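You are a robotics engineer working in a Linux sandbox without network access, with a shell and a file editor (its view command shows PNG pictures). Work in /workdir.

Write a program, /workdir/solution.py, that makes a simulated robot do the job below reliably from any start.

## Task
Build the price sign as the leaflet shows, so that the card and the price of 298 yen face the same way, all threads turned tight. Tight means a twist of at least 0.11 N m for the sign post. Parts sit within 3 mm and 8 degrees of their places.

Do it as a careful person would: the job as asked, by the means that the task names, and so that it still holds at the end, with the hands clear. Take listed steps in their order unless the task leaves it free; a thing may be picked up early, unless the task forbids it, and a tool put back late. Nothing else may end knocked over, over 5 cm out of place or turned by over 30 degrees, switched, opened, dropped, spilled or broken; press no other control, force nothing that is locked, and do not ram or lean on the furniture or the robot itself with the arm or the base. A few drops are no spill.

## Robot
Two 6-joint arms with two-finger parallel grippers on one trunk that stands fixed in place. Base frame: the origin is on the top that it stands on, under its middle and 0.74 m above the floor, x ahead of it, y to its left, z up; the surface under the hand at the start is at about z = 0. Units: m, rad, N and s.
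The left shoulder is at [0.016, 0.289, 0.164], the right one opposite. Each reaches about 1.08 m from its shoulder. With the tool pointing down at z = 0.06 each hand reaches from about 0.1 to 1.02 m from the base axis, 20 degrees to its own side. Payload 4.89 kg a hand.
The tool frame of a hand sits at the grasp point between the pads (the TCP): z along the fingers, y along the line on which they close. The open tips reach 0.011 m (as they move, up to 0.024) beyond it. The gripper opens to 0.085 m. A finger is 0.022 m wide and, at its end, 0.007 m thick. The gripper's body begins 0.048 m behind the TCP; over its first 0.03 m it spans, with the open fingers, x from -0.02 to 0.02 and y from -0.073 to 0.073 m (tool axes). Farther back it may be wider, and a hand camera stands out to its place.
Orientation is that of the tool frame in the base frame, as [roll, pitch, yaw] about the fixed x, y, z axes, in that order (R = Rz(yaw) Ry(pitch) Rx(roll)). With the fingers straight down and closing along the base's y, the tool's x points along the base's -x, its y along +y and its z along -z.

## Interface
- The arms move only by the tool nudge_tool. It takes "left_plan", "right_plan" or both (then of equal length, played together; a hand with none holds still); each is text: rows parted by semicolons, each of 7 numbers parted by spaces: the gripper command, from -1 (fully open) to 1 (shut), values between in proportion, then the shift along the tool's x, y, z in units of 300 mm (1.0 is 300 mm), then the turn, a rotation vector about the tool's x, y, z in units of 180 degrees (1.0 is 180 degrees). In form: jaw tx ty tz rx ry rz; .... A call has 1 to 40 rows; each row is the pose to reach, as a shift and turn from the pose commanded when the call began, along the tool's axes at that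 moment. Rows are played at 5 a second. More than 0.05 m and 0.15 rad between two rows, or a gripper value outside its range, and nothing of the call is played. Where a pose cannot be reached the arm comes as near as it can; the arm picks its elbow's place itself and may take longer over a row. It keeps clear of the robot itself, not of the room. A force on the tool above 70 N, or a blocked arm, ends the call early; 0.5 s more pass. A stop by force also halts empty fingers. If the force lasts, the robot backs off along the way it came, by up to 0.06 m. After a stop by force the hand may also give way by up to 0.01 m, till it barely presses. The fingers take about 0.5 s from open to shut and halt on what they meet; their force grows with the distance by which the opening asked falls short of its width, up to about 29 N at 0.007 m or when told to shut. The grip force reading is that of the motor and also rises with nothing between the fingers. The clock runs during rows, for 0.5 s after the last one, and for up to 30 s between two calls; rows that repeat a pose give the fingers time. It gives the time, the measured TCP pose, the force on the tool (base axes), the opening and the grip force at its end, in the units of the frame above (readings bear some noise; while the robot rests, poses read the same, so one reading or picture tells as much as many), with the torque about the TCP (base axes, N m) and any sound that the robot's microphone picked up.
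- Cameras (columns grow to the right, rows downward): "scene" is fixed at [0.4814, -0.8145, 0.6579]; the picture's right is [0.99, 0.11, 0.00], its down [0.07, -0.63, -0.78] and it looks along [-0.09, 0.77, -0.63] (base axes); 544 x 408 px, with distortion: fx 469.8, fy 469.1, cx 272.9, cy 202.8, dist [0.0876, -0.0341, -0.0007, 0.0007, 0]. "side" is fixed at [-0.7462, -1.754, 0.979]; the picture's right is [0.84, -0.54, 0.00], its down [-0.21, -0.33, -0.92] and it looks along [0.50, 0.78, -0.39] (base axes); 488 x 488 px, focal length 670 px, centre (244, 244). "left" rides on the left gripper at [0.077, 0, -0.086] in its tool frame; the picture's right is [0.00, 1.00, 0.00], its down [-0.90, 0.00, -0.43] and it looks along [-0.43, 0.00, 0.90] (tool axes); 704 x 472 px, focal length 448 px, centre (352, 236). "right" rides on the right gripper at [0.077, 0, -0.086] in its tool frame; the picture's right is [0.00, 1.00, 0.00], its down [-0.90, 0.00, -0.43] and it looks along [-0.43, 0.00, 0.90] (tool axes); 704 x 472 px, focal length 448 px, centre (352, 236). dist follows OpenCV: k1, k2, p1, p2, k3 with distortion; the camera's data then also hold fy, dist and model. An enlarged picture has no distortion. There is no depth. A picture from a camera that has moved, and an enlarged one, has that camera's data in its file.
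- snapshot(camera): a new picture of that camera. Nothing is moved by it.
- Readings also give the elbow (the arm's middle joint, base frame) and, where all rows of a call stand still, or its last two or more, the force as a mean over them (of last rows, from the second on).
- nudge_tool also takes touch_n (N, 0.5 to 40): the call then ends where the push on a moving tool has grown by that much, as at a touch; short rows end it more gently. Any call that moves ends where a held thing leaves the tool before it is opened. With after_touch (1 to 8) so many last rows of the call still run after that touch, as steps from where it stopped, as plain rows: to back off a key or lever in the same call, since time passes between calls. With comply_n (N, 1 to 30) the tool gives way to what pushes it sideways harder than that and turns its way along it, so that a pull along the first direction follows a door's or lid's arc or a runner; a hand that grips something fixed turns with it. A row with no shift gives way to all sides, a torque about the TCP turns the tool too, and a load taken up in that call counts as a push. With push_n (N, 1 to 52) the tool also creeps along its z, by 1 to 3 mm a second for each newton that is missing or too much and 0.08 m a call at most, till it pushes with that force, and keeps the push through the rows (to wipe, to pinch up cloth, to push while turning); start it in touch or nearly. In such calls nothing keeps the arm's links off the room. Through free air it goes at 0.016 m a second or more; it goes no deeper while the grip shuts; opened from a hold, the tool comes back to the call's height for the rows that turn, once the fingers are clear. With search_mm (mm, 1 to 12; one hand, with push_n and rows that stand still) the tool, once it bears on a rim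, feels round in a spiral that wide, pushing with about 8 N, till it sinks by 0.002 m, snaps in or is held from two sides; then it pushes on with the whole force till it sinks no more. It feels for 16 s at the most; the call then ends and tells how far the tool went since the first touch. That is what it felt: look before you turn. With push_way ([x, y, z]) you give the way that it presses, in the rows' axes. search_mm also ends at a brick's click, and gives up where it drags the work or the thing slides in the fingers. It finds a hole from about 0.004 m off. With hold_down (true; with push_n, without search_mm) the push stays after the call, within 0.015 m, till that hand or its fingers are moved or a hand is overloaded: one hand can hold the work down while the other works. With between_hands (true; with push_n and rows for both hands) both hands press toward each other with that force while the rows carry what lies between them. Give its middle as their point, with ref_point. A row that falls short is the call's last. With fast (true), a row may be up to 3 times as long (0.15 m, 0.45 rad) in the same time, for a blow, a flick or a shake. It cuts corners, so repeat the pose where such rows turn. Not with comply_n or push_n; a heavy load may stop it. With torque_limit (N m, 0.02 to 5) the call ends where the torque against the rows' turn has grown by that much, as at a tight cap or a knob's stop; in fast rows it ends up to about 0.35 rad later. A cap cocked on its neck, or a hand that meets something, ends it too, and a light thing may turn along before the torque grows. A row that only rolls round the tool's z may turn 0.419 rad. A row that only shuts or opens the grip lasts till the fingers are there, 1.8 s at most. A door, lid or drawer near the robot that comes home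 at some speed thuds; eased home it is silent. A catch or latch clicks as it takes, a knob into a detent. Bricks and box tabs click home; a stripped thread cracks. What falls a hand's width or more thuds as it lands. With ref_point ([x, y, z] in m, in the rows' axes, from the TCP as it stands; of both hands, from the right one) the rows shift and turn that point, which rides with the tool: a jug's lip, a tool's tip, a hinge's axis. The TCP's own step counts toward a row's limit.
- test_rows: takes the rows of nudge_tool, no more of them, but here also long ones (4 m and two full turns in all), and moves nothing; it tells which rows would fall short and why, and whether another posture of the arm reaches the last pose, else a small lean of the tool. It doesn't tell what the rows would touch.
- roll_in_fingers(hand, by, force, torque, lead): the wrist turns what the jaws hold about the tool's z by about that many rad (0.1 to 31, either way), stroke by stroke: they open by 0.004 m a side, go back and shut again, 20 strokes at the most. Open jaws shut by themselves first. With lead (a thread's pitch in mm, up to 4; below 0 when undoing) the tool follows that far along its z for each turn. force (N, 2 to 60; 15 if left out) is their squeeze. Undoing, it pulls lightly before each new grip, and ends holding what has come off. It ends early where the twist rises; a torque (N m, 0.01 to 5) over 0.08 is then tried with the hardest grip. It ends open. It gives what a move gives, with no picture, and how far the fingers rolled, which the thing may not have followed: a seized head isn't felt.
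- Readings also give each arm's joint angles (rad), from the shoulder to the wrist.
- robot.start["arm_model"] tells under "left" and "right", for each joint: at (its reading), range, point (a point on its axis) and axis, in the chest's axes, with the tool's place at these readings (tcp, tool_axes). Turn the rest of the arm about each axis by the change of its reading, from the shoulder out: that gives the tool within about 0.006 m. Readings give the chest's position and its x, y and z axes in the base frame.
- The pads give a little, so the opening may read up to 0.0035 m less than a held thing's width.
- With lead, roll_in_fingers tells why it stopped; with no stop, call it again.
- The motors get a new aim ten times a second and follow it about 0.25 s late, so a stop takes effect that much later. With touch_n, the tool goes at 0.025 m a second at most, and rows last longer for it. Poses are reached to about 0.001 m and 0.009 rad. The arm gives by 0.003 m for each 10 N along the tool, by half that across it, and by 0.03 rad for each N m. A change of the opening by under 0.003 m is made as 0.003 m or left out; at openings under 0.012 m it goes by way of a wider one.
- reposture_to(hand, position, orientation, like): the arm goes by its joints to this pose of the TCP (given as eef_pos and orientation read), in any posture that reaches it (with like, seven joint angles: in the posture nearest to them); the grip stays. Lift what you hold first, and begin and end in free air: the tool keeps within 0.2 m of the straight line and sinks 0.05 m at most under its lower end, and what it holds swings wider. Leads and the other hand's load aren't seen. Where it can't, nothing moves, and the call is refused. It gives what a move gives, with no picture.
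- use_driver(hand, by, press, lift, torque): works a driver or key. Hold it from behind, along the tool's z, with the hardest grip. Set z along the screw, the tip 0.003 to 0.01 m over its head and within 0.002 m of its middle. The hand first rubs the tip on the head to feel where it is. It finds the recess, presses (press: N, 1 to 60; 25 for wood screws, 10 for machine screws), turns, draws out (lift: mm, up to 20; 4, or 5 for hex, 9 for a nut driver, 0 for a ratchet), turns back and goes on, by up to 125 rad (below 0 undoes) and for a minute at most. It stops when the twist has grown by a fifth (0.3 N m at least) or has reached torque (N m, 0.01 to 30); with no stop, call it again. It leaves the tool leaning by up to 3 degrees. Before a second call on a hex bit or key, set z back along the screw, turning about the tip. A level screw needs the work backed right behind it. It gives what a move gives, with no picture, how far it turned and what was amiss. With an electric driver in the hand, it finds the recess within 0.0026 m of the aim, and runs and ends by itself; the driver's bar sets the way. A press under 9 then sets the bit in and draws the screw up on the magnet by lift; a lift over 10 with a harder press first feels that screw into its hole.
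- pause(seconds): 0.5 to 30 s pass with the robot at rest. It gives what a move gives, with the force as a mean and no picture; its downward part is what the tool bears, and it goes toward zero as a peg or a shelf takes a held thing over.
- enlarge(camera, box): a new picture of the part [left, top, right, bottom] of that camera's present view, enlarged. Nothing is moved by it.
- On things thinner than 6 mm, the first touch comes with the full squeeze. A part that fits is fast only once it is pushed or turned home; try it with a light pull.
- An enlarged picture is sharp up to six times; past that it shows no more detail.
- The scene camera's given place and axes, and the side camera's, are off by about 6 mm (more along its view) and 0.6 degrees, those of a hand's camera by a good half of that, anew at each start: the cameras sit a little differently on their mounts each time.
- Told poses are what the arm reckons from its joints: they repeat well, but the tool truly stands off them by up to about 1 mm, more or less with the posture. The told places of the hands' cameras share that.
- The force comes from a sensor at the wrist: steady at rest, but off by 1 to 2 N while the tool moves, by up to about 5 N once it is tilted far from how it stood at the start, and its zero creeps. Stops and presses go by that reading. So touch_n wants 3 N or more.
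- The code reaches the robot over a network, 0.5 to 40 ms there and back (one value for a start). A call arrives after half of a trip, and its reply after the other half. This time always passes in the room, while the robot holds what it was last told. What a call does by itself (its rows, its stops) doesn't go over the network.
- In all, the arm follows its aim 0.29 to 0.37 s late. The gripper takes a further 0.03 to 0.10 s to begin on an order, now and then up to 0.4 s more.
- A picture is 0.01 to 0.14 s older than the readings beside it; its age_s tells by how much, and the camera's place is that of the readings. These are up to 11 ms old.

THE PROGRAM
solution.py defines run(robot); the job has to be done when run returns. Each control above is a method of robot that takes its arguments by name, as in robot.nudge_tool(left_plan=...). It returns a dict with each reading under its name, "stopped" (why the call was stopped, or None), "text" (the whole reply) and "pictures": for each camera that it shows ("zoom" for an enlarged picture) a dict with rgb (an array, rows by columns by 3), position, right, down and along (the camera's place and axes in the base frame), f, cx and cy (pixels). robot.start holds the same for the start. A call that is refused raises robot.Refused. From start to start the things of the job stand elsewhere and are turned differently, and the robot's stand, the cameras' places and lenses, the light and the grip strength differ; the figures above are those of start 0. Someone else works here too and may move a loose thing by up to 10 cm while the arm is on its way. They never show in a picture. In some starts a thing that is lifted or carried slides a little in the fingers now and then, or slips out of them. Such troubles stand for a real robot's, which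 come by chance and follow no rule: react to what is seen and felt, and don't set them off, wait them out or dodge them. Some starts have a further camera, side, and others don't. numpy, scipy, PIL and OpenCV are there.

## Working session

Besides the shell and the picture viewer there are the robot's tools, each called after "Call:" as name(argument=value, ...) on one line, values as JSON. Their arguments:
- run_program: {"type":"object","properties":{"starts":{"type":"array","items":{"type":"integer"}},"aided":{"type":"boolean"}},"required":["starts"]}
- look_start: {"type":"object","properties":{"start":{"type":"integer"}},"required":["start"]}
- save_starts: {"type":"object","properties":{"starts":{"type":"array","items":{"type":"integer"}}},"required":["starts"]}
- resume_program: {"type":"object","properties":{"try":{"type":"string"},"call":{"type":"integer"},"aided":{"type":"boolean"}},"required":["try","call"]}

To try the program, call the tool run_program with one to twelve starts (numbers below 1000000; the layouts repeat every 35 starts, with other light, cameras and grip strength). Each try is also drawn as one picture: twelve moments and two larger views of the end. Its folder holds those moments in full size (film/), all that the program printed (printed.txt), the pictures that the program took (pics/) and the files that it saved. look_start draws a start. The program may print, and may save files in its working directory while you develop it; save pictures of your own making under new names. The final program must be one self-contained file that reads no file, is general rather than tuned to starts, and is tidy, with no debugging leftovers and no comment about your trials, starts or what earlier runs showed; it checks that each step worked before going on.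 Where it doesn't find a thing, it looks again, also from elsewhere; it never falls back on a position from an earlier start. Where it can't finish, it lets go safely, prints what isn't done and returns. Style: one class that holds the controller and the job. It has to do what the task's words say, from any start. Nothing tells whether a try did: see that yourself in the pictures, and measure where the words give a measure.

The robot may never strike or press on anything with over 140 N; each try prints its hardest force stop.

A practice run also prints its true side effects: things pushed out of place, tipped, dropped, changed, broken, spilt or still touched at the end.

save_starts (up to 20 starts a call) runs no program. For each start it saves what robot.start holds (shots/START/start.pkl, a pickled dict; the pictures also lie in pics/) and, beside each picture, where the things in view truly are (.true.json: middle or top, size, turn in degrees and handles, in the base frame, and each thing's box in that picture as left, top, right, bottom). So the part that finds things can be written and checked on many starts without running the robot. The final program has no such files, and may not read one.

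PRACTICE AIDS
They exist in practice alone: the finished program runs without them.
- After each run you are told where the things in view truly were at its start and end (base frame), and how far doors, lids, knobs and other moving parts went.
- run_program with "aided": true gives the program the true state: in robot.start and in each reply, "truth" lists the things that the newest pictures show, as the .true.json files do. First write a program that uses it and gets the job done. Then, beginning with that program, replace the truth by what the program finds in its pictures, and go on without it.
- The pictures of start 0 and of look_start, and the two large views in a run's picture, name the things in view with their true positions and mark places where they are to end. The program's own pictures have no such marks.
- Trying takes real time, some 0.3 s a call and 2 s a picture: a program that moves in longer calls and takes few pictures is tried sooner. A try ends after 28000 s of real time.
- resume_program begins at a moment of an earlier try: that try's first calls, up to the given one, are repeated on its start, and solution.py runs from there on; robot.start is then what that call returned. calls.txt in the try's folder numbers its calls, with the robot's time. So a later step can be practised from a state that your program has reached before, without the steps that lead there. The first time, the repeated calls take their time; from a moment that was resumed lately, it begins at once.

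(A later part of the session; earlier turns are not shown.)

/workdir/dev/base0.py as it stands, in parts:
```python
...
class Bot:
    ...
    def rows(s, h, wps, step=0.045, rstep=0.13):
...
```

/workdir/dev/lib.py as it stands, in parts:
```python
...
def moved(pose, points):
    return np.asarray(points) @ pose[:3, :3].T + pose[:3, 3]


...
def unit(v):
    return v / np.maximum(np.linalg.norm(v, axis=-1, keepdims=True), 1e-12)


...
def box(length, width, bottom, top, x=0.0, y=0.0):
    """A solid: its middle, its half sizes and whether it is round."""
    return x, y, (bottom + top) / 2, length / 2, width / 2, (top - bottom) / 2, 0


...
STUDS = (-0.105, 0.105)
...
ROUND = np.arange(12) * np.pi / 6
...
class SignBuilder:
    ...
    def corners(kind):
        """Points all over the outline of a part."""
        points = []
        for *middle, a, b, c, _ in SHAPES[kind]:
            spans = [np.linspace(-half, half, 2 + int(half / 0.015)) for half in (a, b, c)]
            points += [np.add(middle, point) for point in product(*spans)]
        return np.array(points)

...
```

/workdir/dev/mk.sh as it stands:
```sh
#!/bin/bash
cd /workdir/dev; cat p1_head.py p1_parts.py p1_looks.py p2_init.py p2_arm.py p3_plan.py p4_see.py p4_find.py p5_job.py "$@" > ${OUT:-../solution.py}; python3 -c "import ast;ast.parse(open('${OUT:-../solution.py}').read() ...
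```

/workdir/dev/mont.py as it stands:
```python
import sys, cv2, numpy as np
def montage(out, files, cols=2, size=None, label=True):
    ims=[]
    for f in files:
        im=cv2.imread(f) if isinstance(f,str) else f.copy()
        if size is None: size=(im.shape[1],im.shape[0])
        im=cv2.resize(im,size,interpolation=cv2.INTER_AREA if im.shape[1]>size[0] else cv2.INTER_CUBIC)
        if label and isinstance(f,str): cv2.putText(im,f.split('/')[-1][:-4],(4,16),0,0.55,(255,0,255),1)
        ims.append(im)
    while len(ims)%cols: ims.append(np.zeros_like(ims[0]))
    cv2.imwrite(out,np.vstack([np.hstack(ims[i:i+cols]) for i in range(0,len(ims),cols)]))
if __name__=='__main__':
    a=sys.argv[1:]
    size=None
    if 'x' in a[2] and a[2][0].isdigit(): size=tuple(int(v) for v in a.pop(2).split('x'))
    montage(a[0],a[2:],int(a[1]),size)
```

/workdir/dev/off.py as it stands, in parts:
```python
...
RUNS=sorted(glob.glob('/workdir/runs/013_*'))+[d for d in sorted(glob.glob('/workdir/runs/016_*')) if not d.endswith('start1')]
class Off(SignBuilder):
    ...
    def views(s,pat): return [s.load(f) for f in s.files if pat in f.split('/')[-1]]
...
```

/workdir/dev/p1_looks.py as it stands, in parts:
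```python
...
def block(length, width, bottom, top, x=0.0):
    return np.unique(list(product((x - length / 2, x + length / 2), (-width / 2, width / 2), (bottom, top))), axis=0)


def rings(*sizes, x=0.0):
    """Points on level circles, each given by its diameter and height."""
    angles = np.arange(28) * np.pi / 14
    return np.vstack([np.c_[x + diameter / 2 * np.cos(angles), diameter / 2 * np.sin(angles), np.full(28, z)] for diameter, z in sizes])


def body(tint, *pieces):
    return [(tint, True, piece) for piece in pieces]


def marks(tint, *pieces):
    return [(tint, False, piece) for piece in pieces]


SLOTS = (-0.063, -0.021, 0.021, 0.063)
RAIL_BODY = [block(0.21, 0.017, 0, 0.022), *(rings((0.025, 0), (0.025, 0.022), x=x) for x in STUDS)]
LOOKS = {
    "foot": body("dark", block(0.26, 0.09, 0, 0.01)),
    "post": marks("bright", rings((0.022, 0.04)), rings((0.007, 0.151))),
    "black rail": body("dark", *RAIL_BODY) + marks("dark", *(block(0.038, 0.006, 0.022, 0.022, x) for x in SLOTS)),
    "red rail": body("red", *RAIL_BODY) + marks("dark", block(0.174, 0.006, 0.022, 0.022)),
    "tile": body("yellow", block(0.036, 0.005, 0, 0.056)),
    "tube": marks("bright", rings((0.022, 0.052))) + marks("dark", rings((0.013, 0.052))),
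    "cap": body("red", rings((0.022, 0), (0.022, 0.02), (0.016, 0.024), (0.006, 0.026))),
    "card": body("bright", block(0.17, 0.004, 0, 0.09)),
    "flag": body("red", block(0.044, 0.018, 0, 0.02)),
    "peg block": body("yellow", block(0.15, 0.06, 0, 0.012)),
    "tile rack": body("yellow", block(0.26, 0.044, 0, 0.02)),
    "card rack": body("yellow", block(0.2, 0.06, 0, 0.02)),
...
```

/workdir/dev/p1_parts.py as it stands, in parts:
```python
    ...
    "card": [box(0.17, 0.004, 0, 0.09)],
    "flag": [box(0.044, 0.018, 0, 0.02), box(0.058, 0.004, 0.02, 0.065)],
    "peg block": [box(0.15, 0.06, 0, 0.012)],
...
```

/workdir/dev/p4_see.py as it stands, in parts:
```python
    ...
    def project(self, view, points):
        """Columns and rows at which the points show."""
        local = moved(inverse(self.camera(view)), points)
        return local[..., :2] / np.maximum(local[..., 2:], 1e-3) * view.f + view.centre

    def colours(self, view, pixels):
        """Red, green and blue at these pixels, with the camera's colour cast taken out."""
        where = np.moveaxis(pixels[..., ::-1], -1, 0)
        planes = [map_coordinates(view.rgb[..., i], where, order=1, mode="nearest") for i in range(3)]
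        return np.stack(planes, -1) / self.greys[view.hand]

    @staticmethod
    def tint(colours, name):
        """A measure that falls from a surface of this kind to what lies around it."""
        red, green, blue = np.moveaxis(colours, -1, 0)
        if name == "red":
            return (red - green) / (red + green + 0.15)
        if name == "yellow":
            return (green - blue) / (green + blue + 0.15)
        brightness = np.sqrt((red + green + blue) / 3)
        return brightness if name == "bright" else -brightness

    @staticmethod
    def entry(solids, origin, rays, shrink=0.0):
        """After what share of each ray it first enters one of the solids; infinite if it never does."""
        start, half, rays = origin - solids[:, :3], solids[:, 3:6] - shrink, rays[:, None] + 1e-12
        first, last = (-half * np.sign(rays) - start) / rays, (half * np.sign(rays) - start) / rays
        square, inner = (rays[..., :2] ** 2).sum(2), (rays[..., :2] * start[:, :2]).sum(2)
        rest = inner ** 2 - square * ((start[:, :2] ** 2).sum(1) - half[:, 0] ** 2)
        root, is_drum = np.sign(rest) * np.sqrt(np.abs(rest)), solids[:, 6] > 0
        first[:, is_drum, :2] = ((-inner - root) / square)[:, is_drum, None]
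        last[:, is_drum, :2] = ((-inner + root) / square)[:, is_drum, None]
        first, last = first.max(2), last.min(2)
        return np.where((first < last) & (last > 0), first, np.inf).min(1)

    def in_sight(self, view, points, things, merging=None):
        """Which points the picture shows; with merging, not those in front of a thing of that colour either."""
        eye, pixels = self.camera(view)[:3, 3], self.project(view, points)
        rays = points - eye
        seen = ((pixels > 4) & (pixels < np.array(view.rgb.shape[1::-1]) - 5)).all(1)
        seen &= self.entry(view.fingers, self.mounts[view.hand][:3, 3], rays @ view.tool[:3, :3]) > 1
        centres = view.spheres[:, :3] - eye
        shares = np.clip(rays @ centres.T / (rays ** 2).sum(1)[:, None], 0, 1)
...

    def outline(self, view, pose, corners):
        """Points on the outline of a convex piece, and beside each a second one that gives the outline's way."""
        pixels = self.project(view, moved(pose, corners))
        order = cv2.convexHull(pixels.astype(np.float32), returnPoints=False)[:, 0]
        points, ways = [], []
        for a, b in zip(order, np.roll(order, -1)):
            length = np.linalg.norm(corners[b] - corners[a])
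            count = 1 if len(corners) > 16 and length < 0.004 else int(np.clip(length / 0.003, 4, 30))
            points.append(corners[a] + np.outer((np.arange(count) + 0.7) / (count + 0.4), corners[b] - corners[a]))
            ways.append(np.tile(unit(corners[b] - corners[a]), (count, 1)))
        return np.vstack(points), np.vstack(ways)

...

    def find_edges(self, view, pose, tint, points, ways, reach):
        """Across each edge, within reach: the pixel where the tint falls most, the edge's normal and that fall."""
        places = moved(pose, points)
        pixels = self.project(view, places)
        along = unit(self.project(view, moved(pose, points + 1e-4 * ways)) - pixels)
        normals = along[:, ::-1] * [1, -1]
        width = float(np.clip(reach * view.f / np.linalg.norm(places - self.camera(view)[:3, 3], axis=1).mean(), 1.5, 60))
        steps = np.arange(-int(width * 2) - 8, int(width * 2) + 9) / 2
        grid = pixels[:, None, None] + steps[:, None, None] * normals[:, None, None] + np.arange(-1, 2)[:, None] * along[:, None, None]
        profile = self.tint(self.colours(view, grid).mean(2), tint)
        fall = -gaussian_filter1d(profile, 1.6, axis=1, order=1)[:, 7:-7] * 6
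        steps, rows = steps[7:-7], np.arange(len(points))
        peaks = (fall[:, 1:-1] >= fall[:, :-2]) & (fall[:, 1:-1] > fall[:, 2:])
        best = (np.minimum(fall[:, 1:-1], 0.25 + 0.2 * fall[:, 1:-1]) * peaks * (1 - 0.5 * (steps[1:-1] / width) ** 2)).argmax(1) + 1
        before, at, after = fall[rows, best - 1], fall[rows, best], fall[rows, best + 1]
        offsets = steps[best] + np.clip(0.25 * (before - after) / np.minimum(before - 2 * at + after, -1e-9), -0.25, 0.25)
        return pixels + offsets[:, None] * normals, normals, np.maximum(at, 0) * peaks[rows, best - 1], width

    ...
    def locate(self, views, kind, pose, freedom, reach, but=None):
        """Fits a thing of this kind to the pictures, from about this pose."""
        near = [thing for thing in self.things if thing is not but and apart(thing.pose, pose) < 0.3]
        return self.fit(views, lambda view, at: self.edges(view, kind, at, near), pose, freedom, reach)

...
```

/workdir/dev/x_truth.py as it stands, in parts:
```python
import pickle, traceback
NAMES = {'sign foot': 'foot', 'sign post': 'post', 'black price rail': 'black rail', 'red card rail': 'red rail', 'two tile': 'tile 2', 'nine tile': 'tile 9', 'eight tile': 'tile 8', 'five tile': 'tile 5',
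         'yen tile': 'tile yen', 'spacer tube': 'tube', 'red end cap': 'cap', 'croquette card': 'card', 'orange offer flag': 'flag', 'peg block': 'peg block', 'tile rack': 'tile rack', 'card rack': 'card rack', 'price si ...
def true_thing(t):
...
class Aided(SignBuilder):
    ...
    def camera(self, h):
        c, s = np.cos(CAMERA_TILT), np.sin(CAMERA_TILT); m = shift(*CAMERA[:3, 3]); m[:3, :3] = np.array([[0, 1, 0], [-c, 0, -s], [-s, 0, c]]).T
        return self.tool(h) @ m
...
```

View /workdir/dev/m1.png

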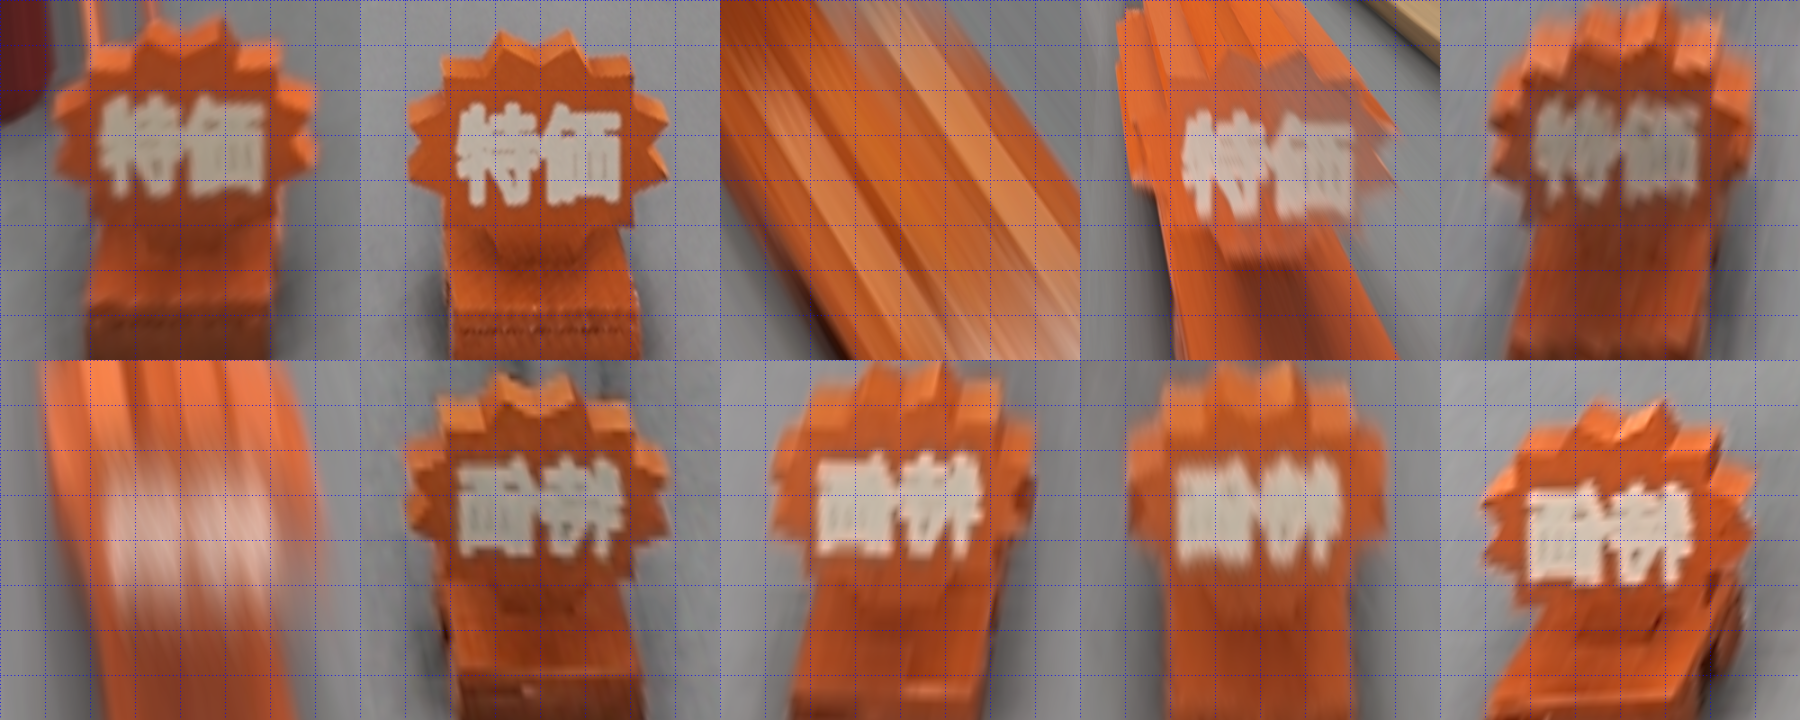

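```bash
cd /workdir/dev; python3 - <<'E'
s=open('p4_see.py').read()
a=s.index('    def outline(self'); b=s.index('    def find_edges')
s=s[:a]+'''    @staticmethod
    def outline(corners, pixels):
        """Points on the outline of a convex piece whose corners show at these pixels, and the outline's way at each."""
        order = cv2.convexHull(pixels.astype(np.float32), returnPoints=False)[:, 0]
        points, ways = [], []
        for a, b in zip(corners[order], corners[np.roll(order, -1)]):
            length = np.linalg.norm(b - a)
            count = 1 if length < 0.003 else int(np.clip(length / 0.003, 4, 40))
            points.append(a + np.outer((np.arange(count) + 0.7) / (count + 0.4), b - a))
            ways.append(np.tile((b - a) / length, (count, 1)))
        return np.vstack(points), np.vstack(ways), pixels[order]

    def edges(self, view, kind, pose, things):
        """The edges of a thing that the picture should show, in the thing's frame, each group with its tint."""
        outlines = [self.outline(corners, self.project(view, moved(pose, corners))) for *_, corners in LOOKS[kind]]
        hulls = [hull for (_, is_body, _), (*_, hull) in zip(LOOKS[kind], outlines) if is_body]
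        groups = []
        for (tint, is_body, _), (points, ways, own) in zip(LOOKS[kind], outlines):
            places = moved(pose, points)
            if is_body:
                seen, pixels = self.in_sight(view, places, things, tint), self.project(view, places)[:, None]
                for hull in hulls:
                    inward = unit(np.roll(hull, -1, 0) - hull)[:, ::-1] * [-1, 1]
                    seen &= hull is own or ((pixels - hull) * inward).sum(2).min(1) < 0.1
            else:
                seen = self.in_sight(view, places, things + [Record(kind=kind, pose=pose)])
            if seen.any():
                groups.append((tint, points[seen], ways[seen]))
        return groups

'''+s[b:]
s=s.replace('if name == "yellow":','if name in ("yellow", "wood"):').replace('if name == "red":','if name in ("red", "orange"):')
open('p4_see.py','w').write(s)
s=open('p1_looks.py').read()
s=s.replace('body("yellow", block(0.15','body("wood", block(0.15').replace('body("yellow", block(0.2','body("wood", block(0.2')
s=s.replace('body("red", block(0.044, 0.018, 0, 0.02))','body("orange", block(0.044, 0.018, 0, 0.017), *STAR)')
s=s.replace('LOOKS = {','''STAR = [np.array([(0.03 * np.cos(angle), y, 0.0415 + 0.024 * np.sin(angle)) for angle in ROUND[first::3] + np.pi / 12
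                  for y in (-0.002, 0.002)]) for first in range(3)]
LOOKS = {''')
open('p1_looks.py','w').write(s)
E
OUT=lib.py ./mk.sh x_truth.py
cat > t6.py <<'E'
from off import *
from scipy.optimize import least_squares
import lib
mm=1e-3
def star(a,b,c,t): return [np.array([(a*np.cos(g),y,c+b*np.sin(g)) for g in ROUND[f::3]+np.pi/12 for y in (-t/2,t/2)]) for f in range(3)]
def rail(p): return [block(0.21,p[0],0,0.022),*(rings((p[1],0),(p[1],0.022),x=x) for x in STUDS)]
MOD={'flag':([44,18,17,30,24,41.5,4],lambda p:body('orange',block(p[0],p[1],0,p[2]),*star(*p[3:]))),
'cap':([22,20,16,24,6,26],lambda p:body('red',rings((p[0],0),(p[0],p[1]),(p[2],p[3]),(p[4],p[5])))),
'tile':([36,5],lambda p:body('yellow',block(p[0],p[1],0,0.056))),
'card':([170,4],lambda p:body('bright',block(p[0],p[1],0,0.09))),
'tube':([22,13],lambda p:marks('bright',rings((p[0],.052)))+marks('dark',rings((p[1],.052)))),
'post':([22,40,7],lambda p:marks('bright',rings((p[0],p[1])),rings((p[2],.151)))),
'black rail':([17,25,38,6],lambda p:body('dark',*rail(p))+marks('dark',*(block(p[2],p[3],.022,.022,x) for x in SLOTS))),
'red rail':([17,25,174,6,12],lambda p:body('red',*rail(p))+marks('dark',block(p[2],p[3],.022,.022),*(rings((p[4],.022),x=x) for x in STUDS))),
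'foot':([260,90,6,21],lambda p:body('dark',block(p[0],p[1],0,.01))+marks('bright',*(rings((p[2],p[3]),x=x) for x in STUDS))),
'peg block':([150,60,12],lambda p:body('wood',block(p[0],p[1],0,p[2]))),
'tile rack':([260,44,20],lambda p:body('wood',block(p[0],p[1],0,p[2]))),
'card rack':([200,60,20],lambda p:body('wood',block(p[0],p[1],0,p[2])))}
data=[]
for d in RUNS[::2]:
    o=Off(d)
    for v in o.views('_look'):
        for t in v.truth:
            if t.kind in MOD and t.pose[2,3]<0.008 and t.tilt<3 and np.linalg.norm(o.camera(v)[:3,3]-t.pose[:3,3])<0.38: data.append((o,v,t))
for kind in sys.argv[1:] or MOD:
    p,f=MOD[kind]; p0=p=np.array(p,float); D=[x for x in data if x[2].kind==kind]; D=D[::max(1,len(D)//24)]
    for it in range(3):
        lib.LOOKS[kind]=f(p*mm); rows=[]; sh=[]; err=[]
        for o,v,t in D:
            o.things=[x for x in v.truth if x is not t]
            r=o.locate([v],kind,t.pose,[.002,.002,0,.03*(kind in('tile','card')),0,.02*(kind not in('cap','tube','post'))],0.002)
            if r.count<25: continue
            sh.append(r.share); err.append((r.pose-t.pose)[:2,3]*1000)
            for i,pc in enumerate(f(p*mm)):
                keep=lib.LOOKS[kind]
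                pts,ways,_=o.outline(pc[2],o.project(v,moved(r.pose,pc[2]))); allp=[g[1] for g in o.edges(v,kind,r.pose,o.things)]
                if not allp: continue
                ok=np.array([(np.abs(np.vstack(allp)-q).max(1)<1e-9).any() for q in pts])
                if not ok.any(): continue
                fo,n,fall,w=o.find_edges(v,r.pose,pc[0],pts[ok],ways[ok],0.0015); g=fall>0.04
                rows.append((o,v,r.pose,i,fo[g],np.linalg.norm(o.camera(v)[:3,3]-moved(r.pose,pc[2].mean(0)))/v.f*1000))
        def res(p):
            m=f(p*mm); out=[]
            for o,v,pose,i,fo,sc in rows:
                h=cv2.convexHull(o.project(v,moved(pose,m[i][2])).astype(np.float32)); out+=[cv2.pointPolygonTest(h,tuple(map(float,q)),True)*sc for q in fo]
            return np.r_[out,(p-p0)*0.1]
        r=least_squares(res,p,diff_step=None,jac=lambda p:np.stack([(res(p+0.05*e)-res(p-0.05*e))/0.1 for e in np.eye(len(p))],1),loss='cauchy',f_scale=0.3,max_nfev=6); p=r.x
    print(kind,len(sh),p,'mad %.2f'%np.median(np.abs(r.fun)),'share',np.percentile(sh,[0,10,50]),'err',np.mean(err,0),np.std(err,0),flush=True)
E
time python3 t6.py
```

```text
flag 12 [40.03 18.3  16.07 30.09 23.91 41.77  4.01] mad 0.09 share [0.93 0.95 0.98] err [-0.04 -0.16] [0.34 0.34]
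cap 5 [21.74 19.24 16.49 23.87  6.   26.  ] mad 0.07 share [0.85 0.88 0.93] err [-0.12  0.19] [0.27 0.33]
tile 14 [35.79  5.31] mad 0.10 share [0.73 0.79 0.92] err [-0.08 -0.43] [0.55 0.64]
card 17 [169.92   4.12] mad 0.08 share [0.   0.   0.39] err [0.2  0.13] [0.79 0.81]
tube 5 [22.21 12.73] mad 0.05 share [0.62 0.71 0.94] err [0.01 0.08] [0.54 0.39]Traceback (most recent call last):
  File "/workdir/dev/t6.py", line 48, in <module>
    print(kind,len(sh),p,'mad %.2f'%np.median(np.abs(r.fun)),'share',np.percentile(sh,[0,10,50]),'err',np.mean(err,0),np.std(err,0),flush=True)
                                                                     ~~~~~~~~~~~~~^^^^^^^^^^^^^^
    return _quantile_unchecked(
        a, q, axis, out, overwrite_input, method, keepdims, weights)
    return _ureduce(a,
                    func=_quantile_ureduce_func,
    ...<5 lines>...
                    overwrite_input=overwrite_input,
                    method=method)
    r = func(a, **kwargs)
    result = _quantile(arr,
                       quantiles=q,
    ...<2 lines>...
                       out=out,
                       weights=wgt)
    slices_having_nans = np.isnan(arr[-1, ...])
                                  ~~~^^^^^^^^^
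IndexError: index -1 is out of bounds for axis 0 with size 0

real	0m9.179s
user	0m7.965s
sys	0m0.599s
```

```bash
cd /workdir/dev; python3 - <<'E'
s=open('p4_see.py').read()
s=s.replace('''        brightness = np.sqrt((red + green + blue) / 3)
        return brightness if name == "bright" else -brightness
''','''        return np.sqrt((green + 2 * blue) / 3) if name == "bright" else -np.sqrt((2 * red + green) / 3)
''')
open('p4_see.py','w').write(s)
E
OUT=lib.py ./mk.sh x_truth.py; sed -i "s/t.pose\[2,3\]<0.008/t.pose[2,3]<0.014/; s/lambda p:body('bright',block(p\[0\],p\[1\],0,0.09))/lambda p:marks('bright',block(p[0],p[1],0.09,0.09))/; s/RUNS\[::2\]/RUNS/" t6.py; python3 t6.py 2>&1 | tail -12
```

```text
flag 8 [40.07 18.61 15.6  30.12 24.04 41.59  4.16] mad 0.14 share [0.84 0.91 0.98] err [-0.11 -0.2 ] [0.36 0.52]
cap 10 [21.72 19.26 17.28 23.37  6.   26.  ] mad 0.07 share [0.82 0.87 0.99] err [0.03 0.41] [0.44 0.48]
tile 13 [35.79  5.28] mad 0.13 share [0.63 0.76 0.9 ] err [ 0.27 -0.44] [0.84 0.98]
card 8 [170.02   4.37] mad 0.11 share [0.47 0.47 0.9 ] err [-0.39 -0.07] [0.29 0.39]
tube 6 [22.3  12.58] mad 0.05 share [0.88 0.89 0.93] err [ 0.14 -0.08] [0.28 0.69]
post 6 [22.   40.    6.57] mad 0.02 share [1. 1. 1.] err [-0.35  0.2 ] [0.25 0.35]
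black rail 10 [16.96 24.78 37.95  5.35] mad 0.17 share [0.59 0.61 0.85] err [-0.34 -0.28] [0.53 0.51]
red rail 8 [ 16.94  24.99 172.27   5.05  11.3 ] mad 0.20 share [0.6  0.69 0.84] err [0.14 0.05] [0.45 0.49]
foot 15 [259.89  89.81   6.16  20.98] mad 0.15 share [0.48 0.53 0.75] err [-0.29  0.48] [0.44 0.62]
peg block 19 [149.97  59.65  11.86] mad 0.17 share [0.69 0.71 0.84] err [-0.06  0.07] [0.56 0.75]
tile rack 22 [259.91  44.77  19.8 ] mad 0.14 share [0.75 0.87 0.97] err [ 0.06 -0.28] [0.66 0.67]
card rack 16 [201.88  61.24  18.71] mad 0.10 share [0.87 0.97 0.98] err [-0.18 -0.07] [0.31 0.83]
```

```bash
cd /workdir/dev; cat > t7.py <<'E'
from off import *
P={'flag':[(x,y,.016) for x in(-.015,0,.015) for y in(-.006,.006)],'cap':[(0,0,.026),(.005,0,.025),(0,.005,.025)],'red rail':[(x,y,.022) for x in(-.08,0,.08) for y in(-.006,.006)],
'black rail':[(x,y,.022) for x in(-.08,0,.08) for y in(-.006,.006)],'foot':[(x,y,.01) for x in(-.08,0,.08) for y in(-.03,.03)],'tube':[(.0087,0,.052),(-.0087,0,.052),(0,.0087,.052)],
'post':[(0,0,.151),(.008,0,.04),(-.008,0,.04)],'tile':[(x,0,.056) for x in(-.01,0,.01)],'card':[(x,0,.09) for x in(-.05,0,.05)],'peg block':[(x,y,.012) for x in(-.06,0,.06) for y in(-.02,.02)],
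'tile rack':[(x,y,.02) for x in(-.1,0,.1) for y in(-.015,.015)],'card rack':[(x,y,.02) for x in(-.08,0,.08) for y in(-.02,.02)]}
S={k:[] for k in [*P,'table']}
for d in RUNS:
    o=Off(d)
    for v in o.views('survey'):
        c=v.rgb[::4,::4]/o.greys[v.hand]; m=(c.min(2)>0.5)&(np.ptp(c,axis=2)<0.08); lev=np.median(c[m])
        def feat(pts,th):
            pts=pts[o.in_sight(v,pts,th)]; c=o.colours(v,o.project(v,pts))/lev; return np.c_[o.tint(c,'red'),o.tint(c,'yellow'),c.mean(1)]
        for t in v.truth:
            if t.kind in P: S[t.kind].append(feat(moved(t.pose,P[t.kind]),v.truth))
        g=np.c_[np.random.uniform(0.1,.5,100),np.random.uniform(-.45,.45,100),np.zeros(100)]; S['table'].append(feat(g,v.truth))
for k,a in S.items():
    a=np.vstack(a); print(k.ljust(11),len(a),*[np.percentile(a[:,i],[2,10,50,90,98]) for i in range(3)])
o=Off(RUNS[2]); ims=[]
for d in RUNS[2],RUNS[7]:
  o=Off(d)
  for v in o.views('survey'):
    for t in v.truth:
        if t.kind=='leaflet' and len(ims)<6:
            X,Y=np.meshgrid(np.arange(-.25,.25,.001),np.arange(.13,-.03,-.001)); Pp=np.stack([X,Y,Y*1.428+0.002],-1); W=moved(t.pose,Pp)
            ok=o.in_sight(v,W.reshape(-1,3),[]).reshape(X.shape)
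            if ok.mean()>0.4: im=(np.clip(o.colours(v,o.project(v,W))*150,0,255)*ok[...,None]).astype(np.uint8)[:,:,::-1].copy(); im[::10,::10]=(255,0,0); ims.append(im)
montage('m1.png',ims,2,(750,240))
E
python3 t7.py
```

```text
Traceback (most recent call last):
  File "/workdir/dev/t7.py", line 17, in <module>
    a=np.vstack(a); print(k.ljust(11),len(a),*[np.percentile(a[:,i],[2,10,50,90,98]) for i in range(3)])
                                               ~~~~~~~~~~~~~^^^^^^^^^^^^^^^^^^^^^^^^
IndexError: index -1 is out of bounds for axis 0 with size 0
```

View /workdir/dev/m1.png

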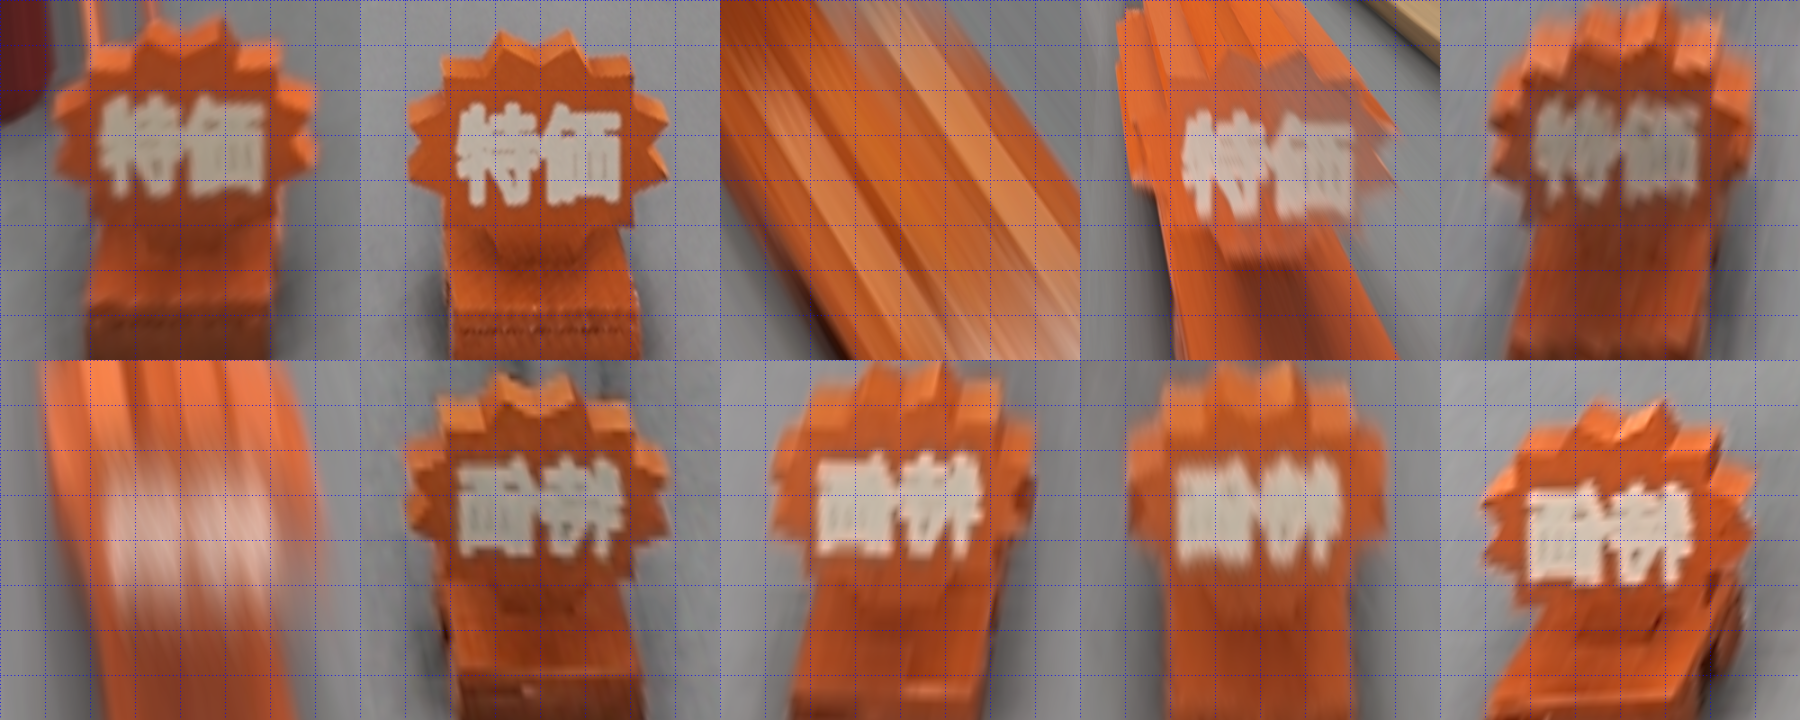

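```bash
cd /workdir/dev; rm -f m1.png; python3 - <<'E'
s=open('p1_looks.py').read()
s=s.replace('block(0.044, 0.018, 0, 0.017)','block(0.04, 0.0184, 0, 0.016)').replace('0.0415 +','0.0416 +')
s=s.replace('rings((0.022, 0), (0.022, 0.02), (0.016, 0.024), (0.006, 0.026))','rings((0.022, 0), (0.022, 0.019), (0.017, 0.0235), (0.006, 0.026))')
s=s.replace('body("bright", block(0.17, 0.004, 0, 0.09))','marks("bright", block(0.17, 0.004, 0.09, 0.09))').replace('(0.013, 0.052)','(0.0126, 0.052)').replace('(0.007, 0.151)','(0.0066, 0.151)')
s=s.replace('block(0.038, 0.006,','block(0.038, 0.0054,').replace('block(0.174, 0.006,','block(0.172, 0.005,')
s=s.replace('block(0.26, 0.09, 0, 0.01)),','block(0.26, 0.09, 0, 0.01)) + marks("bright", *(rings((0.0062, 0.021), x=x) for x in STUDS)),')
open('p1_looks.py','w').write(s)
s=open('p1_parts.py').read()
s=s.replace('box(0.044, 0.018, 0, 0.02), box(0.058, 0.004, 0.02, 0.065)','box(0.04, 0.018, 0, 0.016), box(0.058, 0.004, 0.016, 0.065)')
open('p1_parts.py','w').write(s)
E
OUT=lib.py ./mk.sh x_truth.py; python3 t7.py
```

```text
flag        198 [0.31 0.32 0.35 0.37 0.38] [0.19 0.22 0.28 0.34 0.37] [0.48 0.52 0.64 0.7  0.73]
cap         111 [0.42 0.44 0.46 0.48 0.5 ] [0.03 0.03 0.04 0.05 0.06] [0.67 0.71 0.75 0.79 0.81]
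red rail    400 [0.34 0.39 0.44 0.47 0.49] [0.02 0.02 0.04 0.05 0.05] [0.64 0.71 0.77 0.81 0.83]
black rail  340 [-0.01 -0.    0.    0.01  0.02] [-0.03 -0.02 -0.01 -0.01 -0.  ] [0.31 0.37 0.43 0.47 0.5 ]
foot        148 [-0.01 -0.    0.    0.01  0.02] [-0.03 -0.03 -0.02 -0.01 -0.01] [0.43 0.45 0.48 0.51 0.52]
tube        341 [-0.01 -0.    0.    0.01  0.02] [-0.03 -0.02 -0.01  0.    0.01] [0.76 1.34 1.55 1.76 1.86]
post        231 [-0.01 -0.    0.    0.01  0.02] [-0.03 -0.02 -0.02 -0.    0.01] [1.1  1.2  1.44 1.71 1.79]
tile        665 [-0.    0.03  0.06  0.07  0.08] [0.31 0.37 0.42 0.45 0.47] [0.98 1.07 1.16 1.24 1.27]
card        85 [-0.02  0.01  0.02  0.06  0.07] [-0.    0.    0.02  0.07  0.11] [0.93 1.01 1.35 1.69 1.74]
peg block   103 [0.07 0.07 0.09 0.1  0.1 ] [0.11 0.12 0.13 0.14 0.15] [1.01 1.04 1.08 1.13 1.15]
tile rack   33 [0.09 0.09 0.1  0.11 0.12] [0.14 0.15 0.16 0.18 0.2 ] [0.78 0.79 0.9  0.97 0.99]
card rack   39 [0.07 0.08 0.09 0.1  0.11] [0.12 0.12 0.14 0.15 0.15] [0.8  0.83 0.99 1.07 1.11]
table       5703 [-0.01 -0.01 -0.    0.01  0.1 ] [-0.02 -0.01  0.    0.01  0.15] [0.45 0.65 0.98 1.06 1.11]
```

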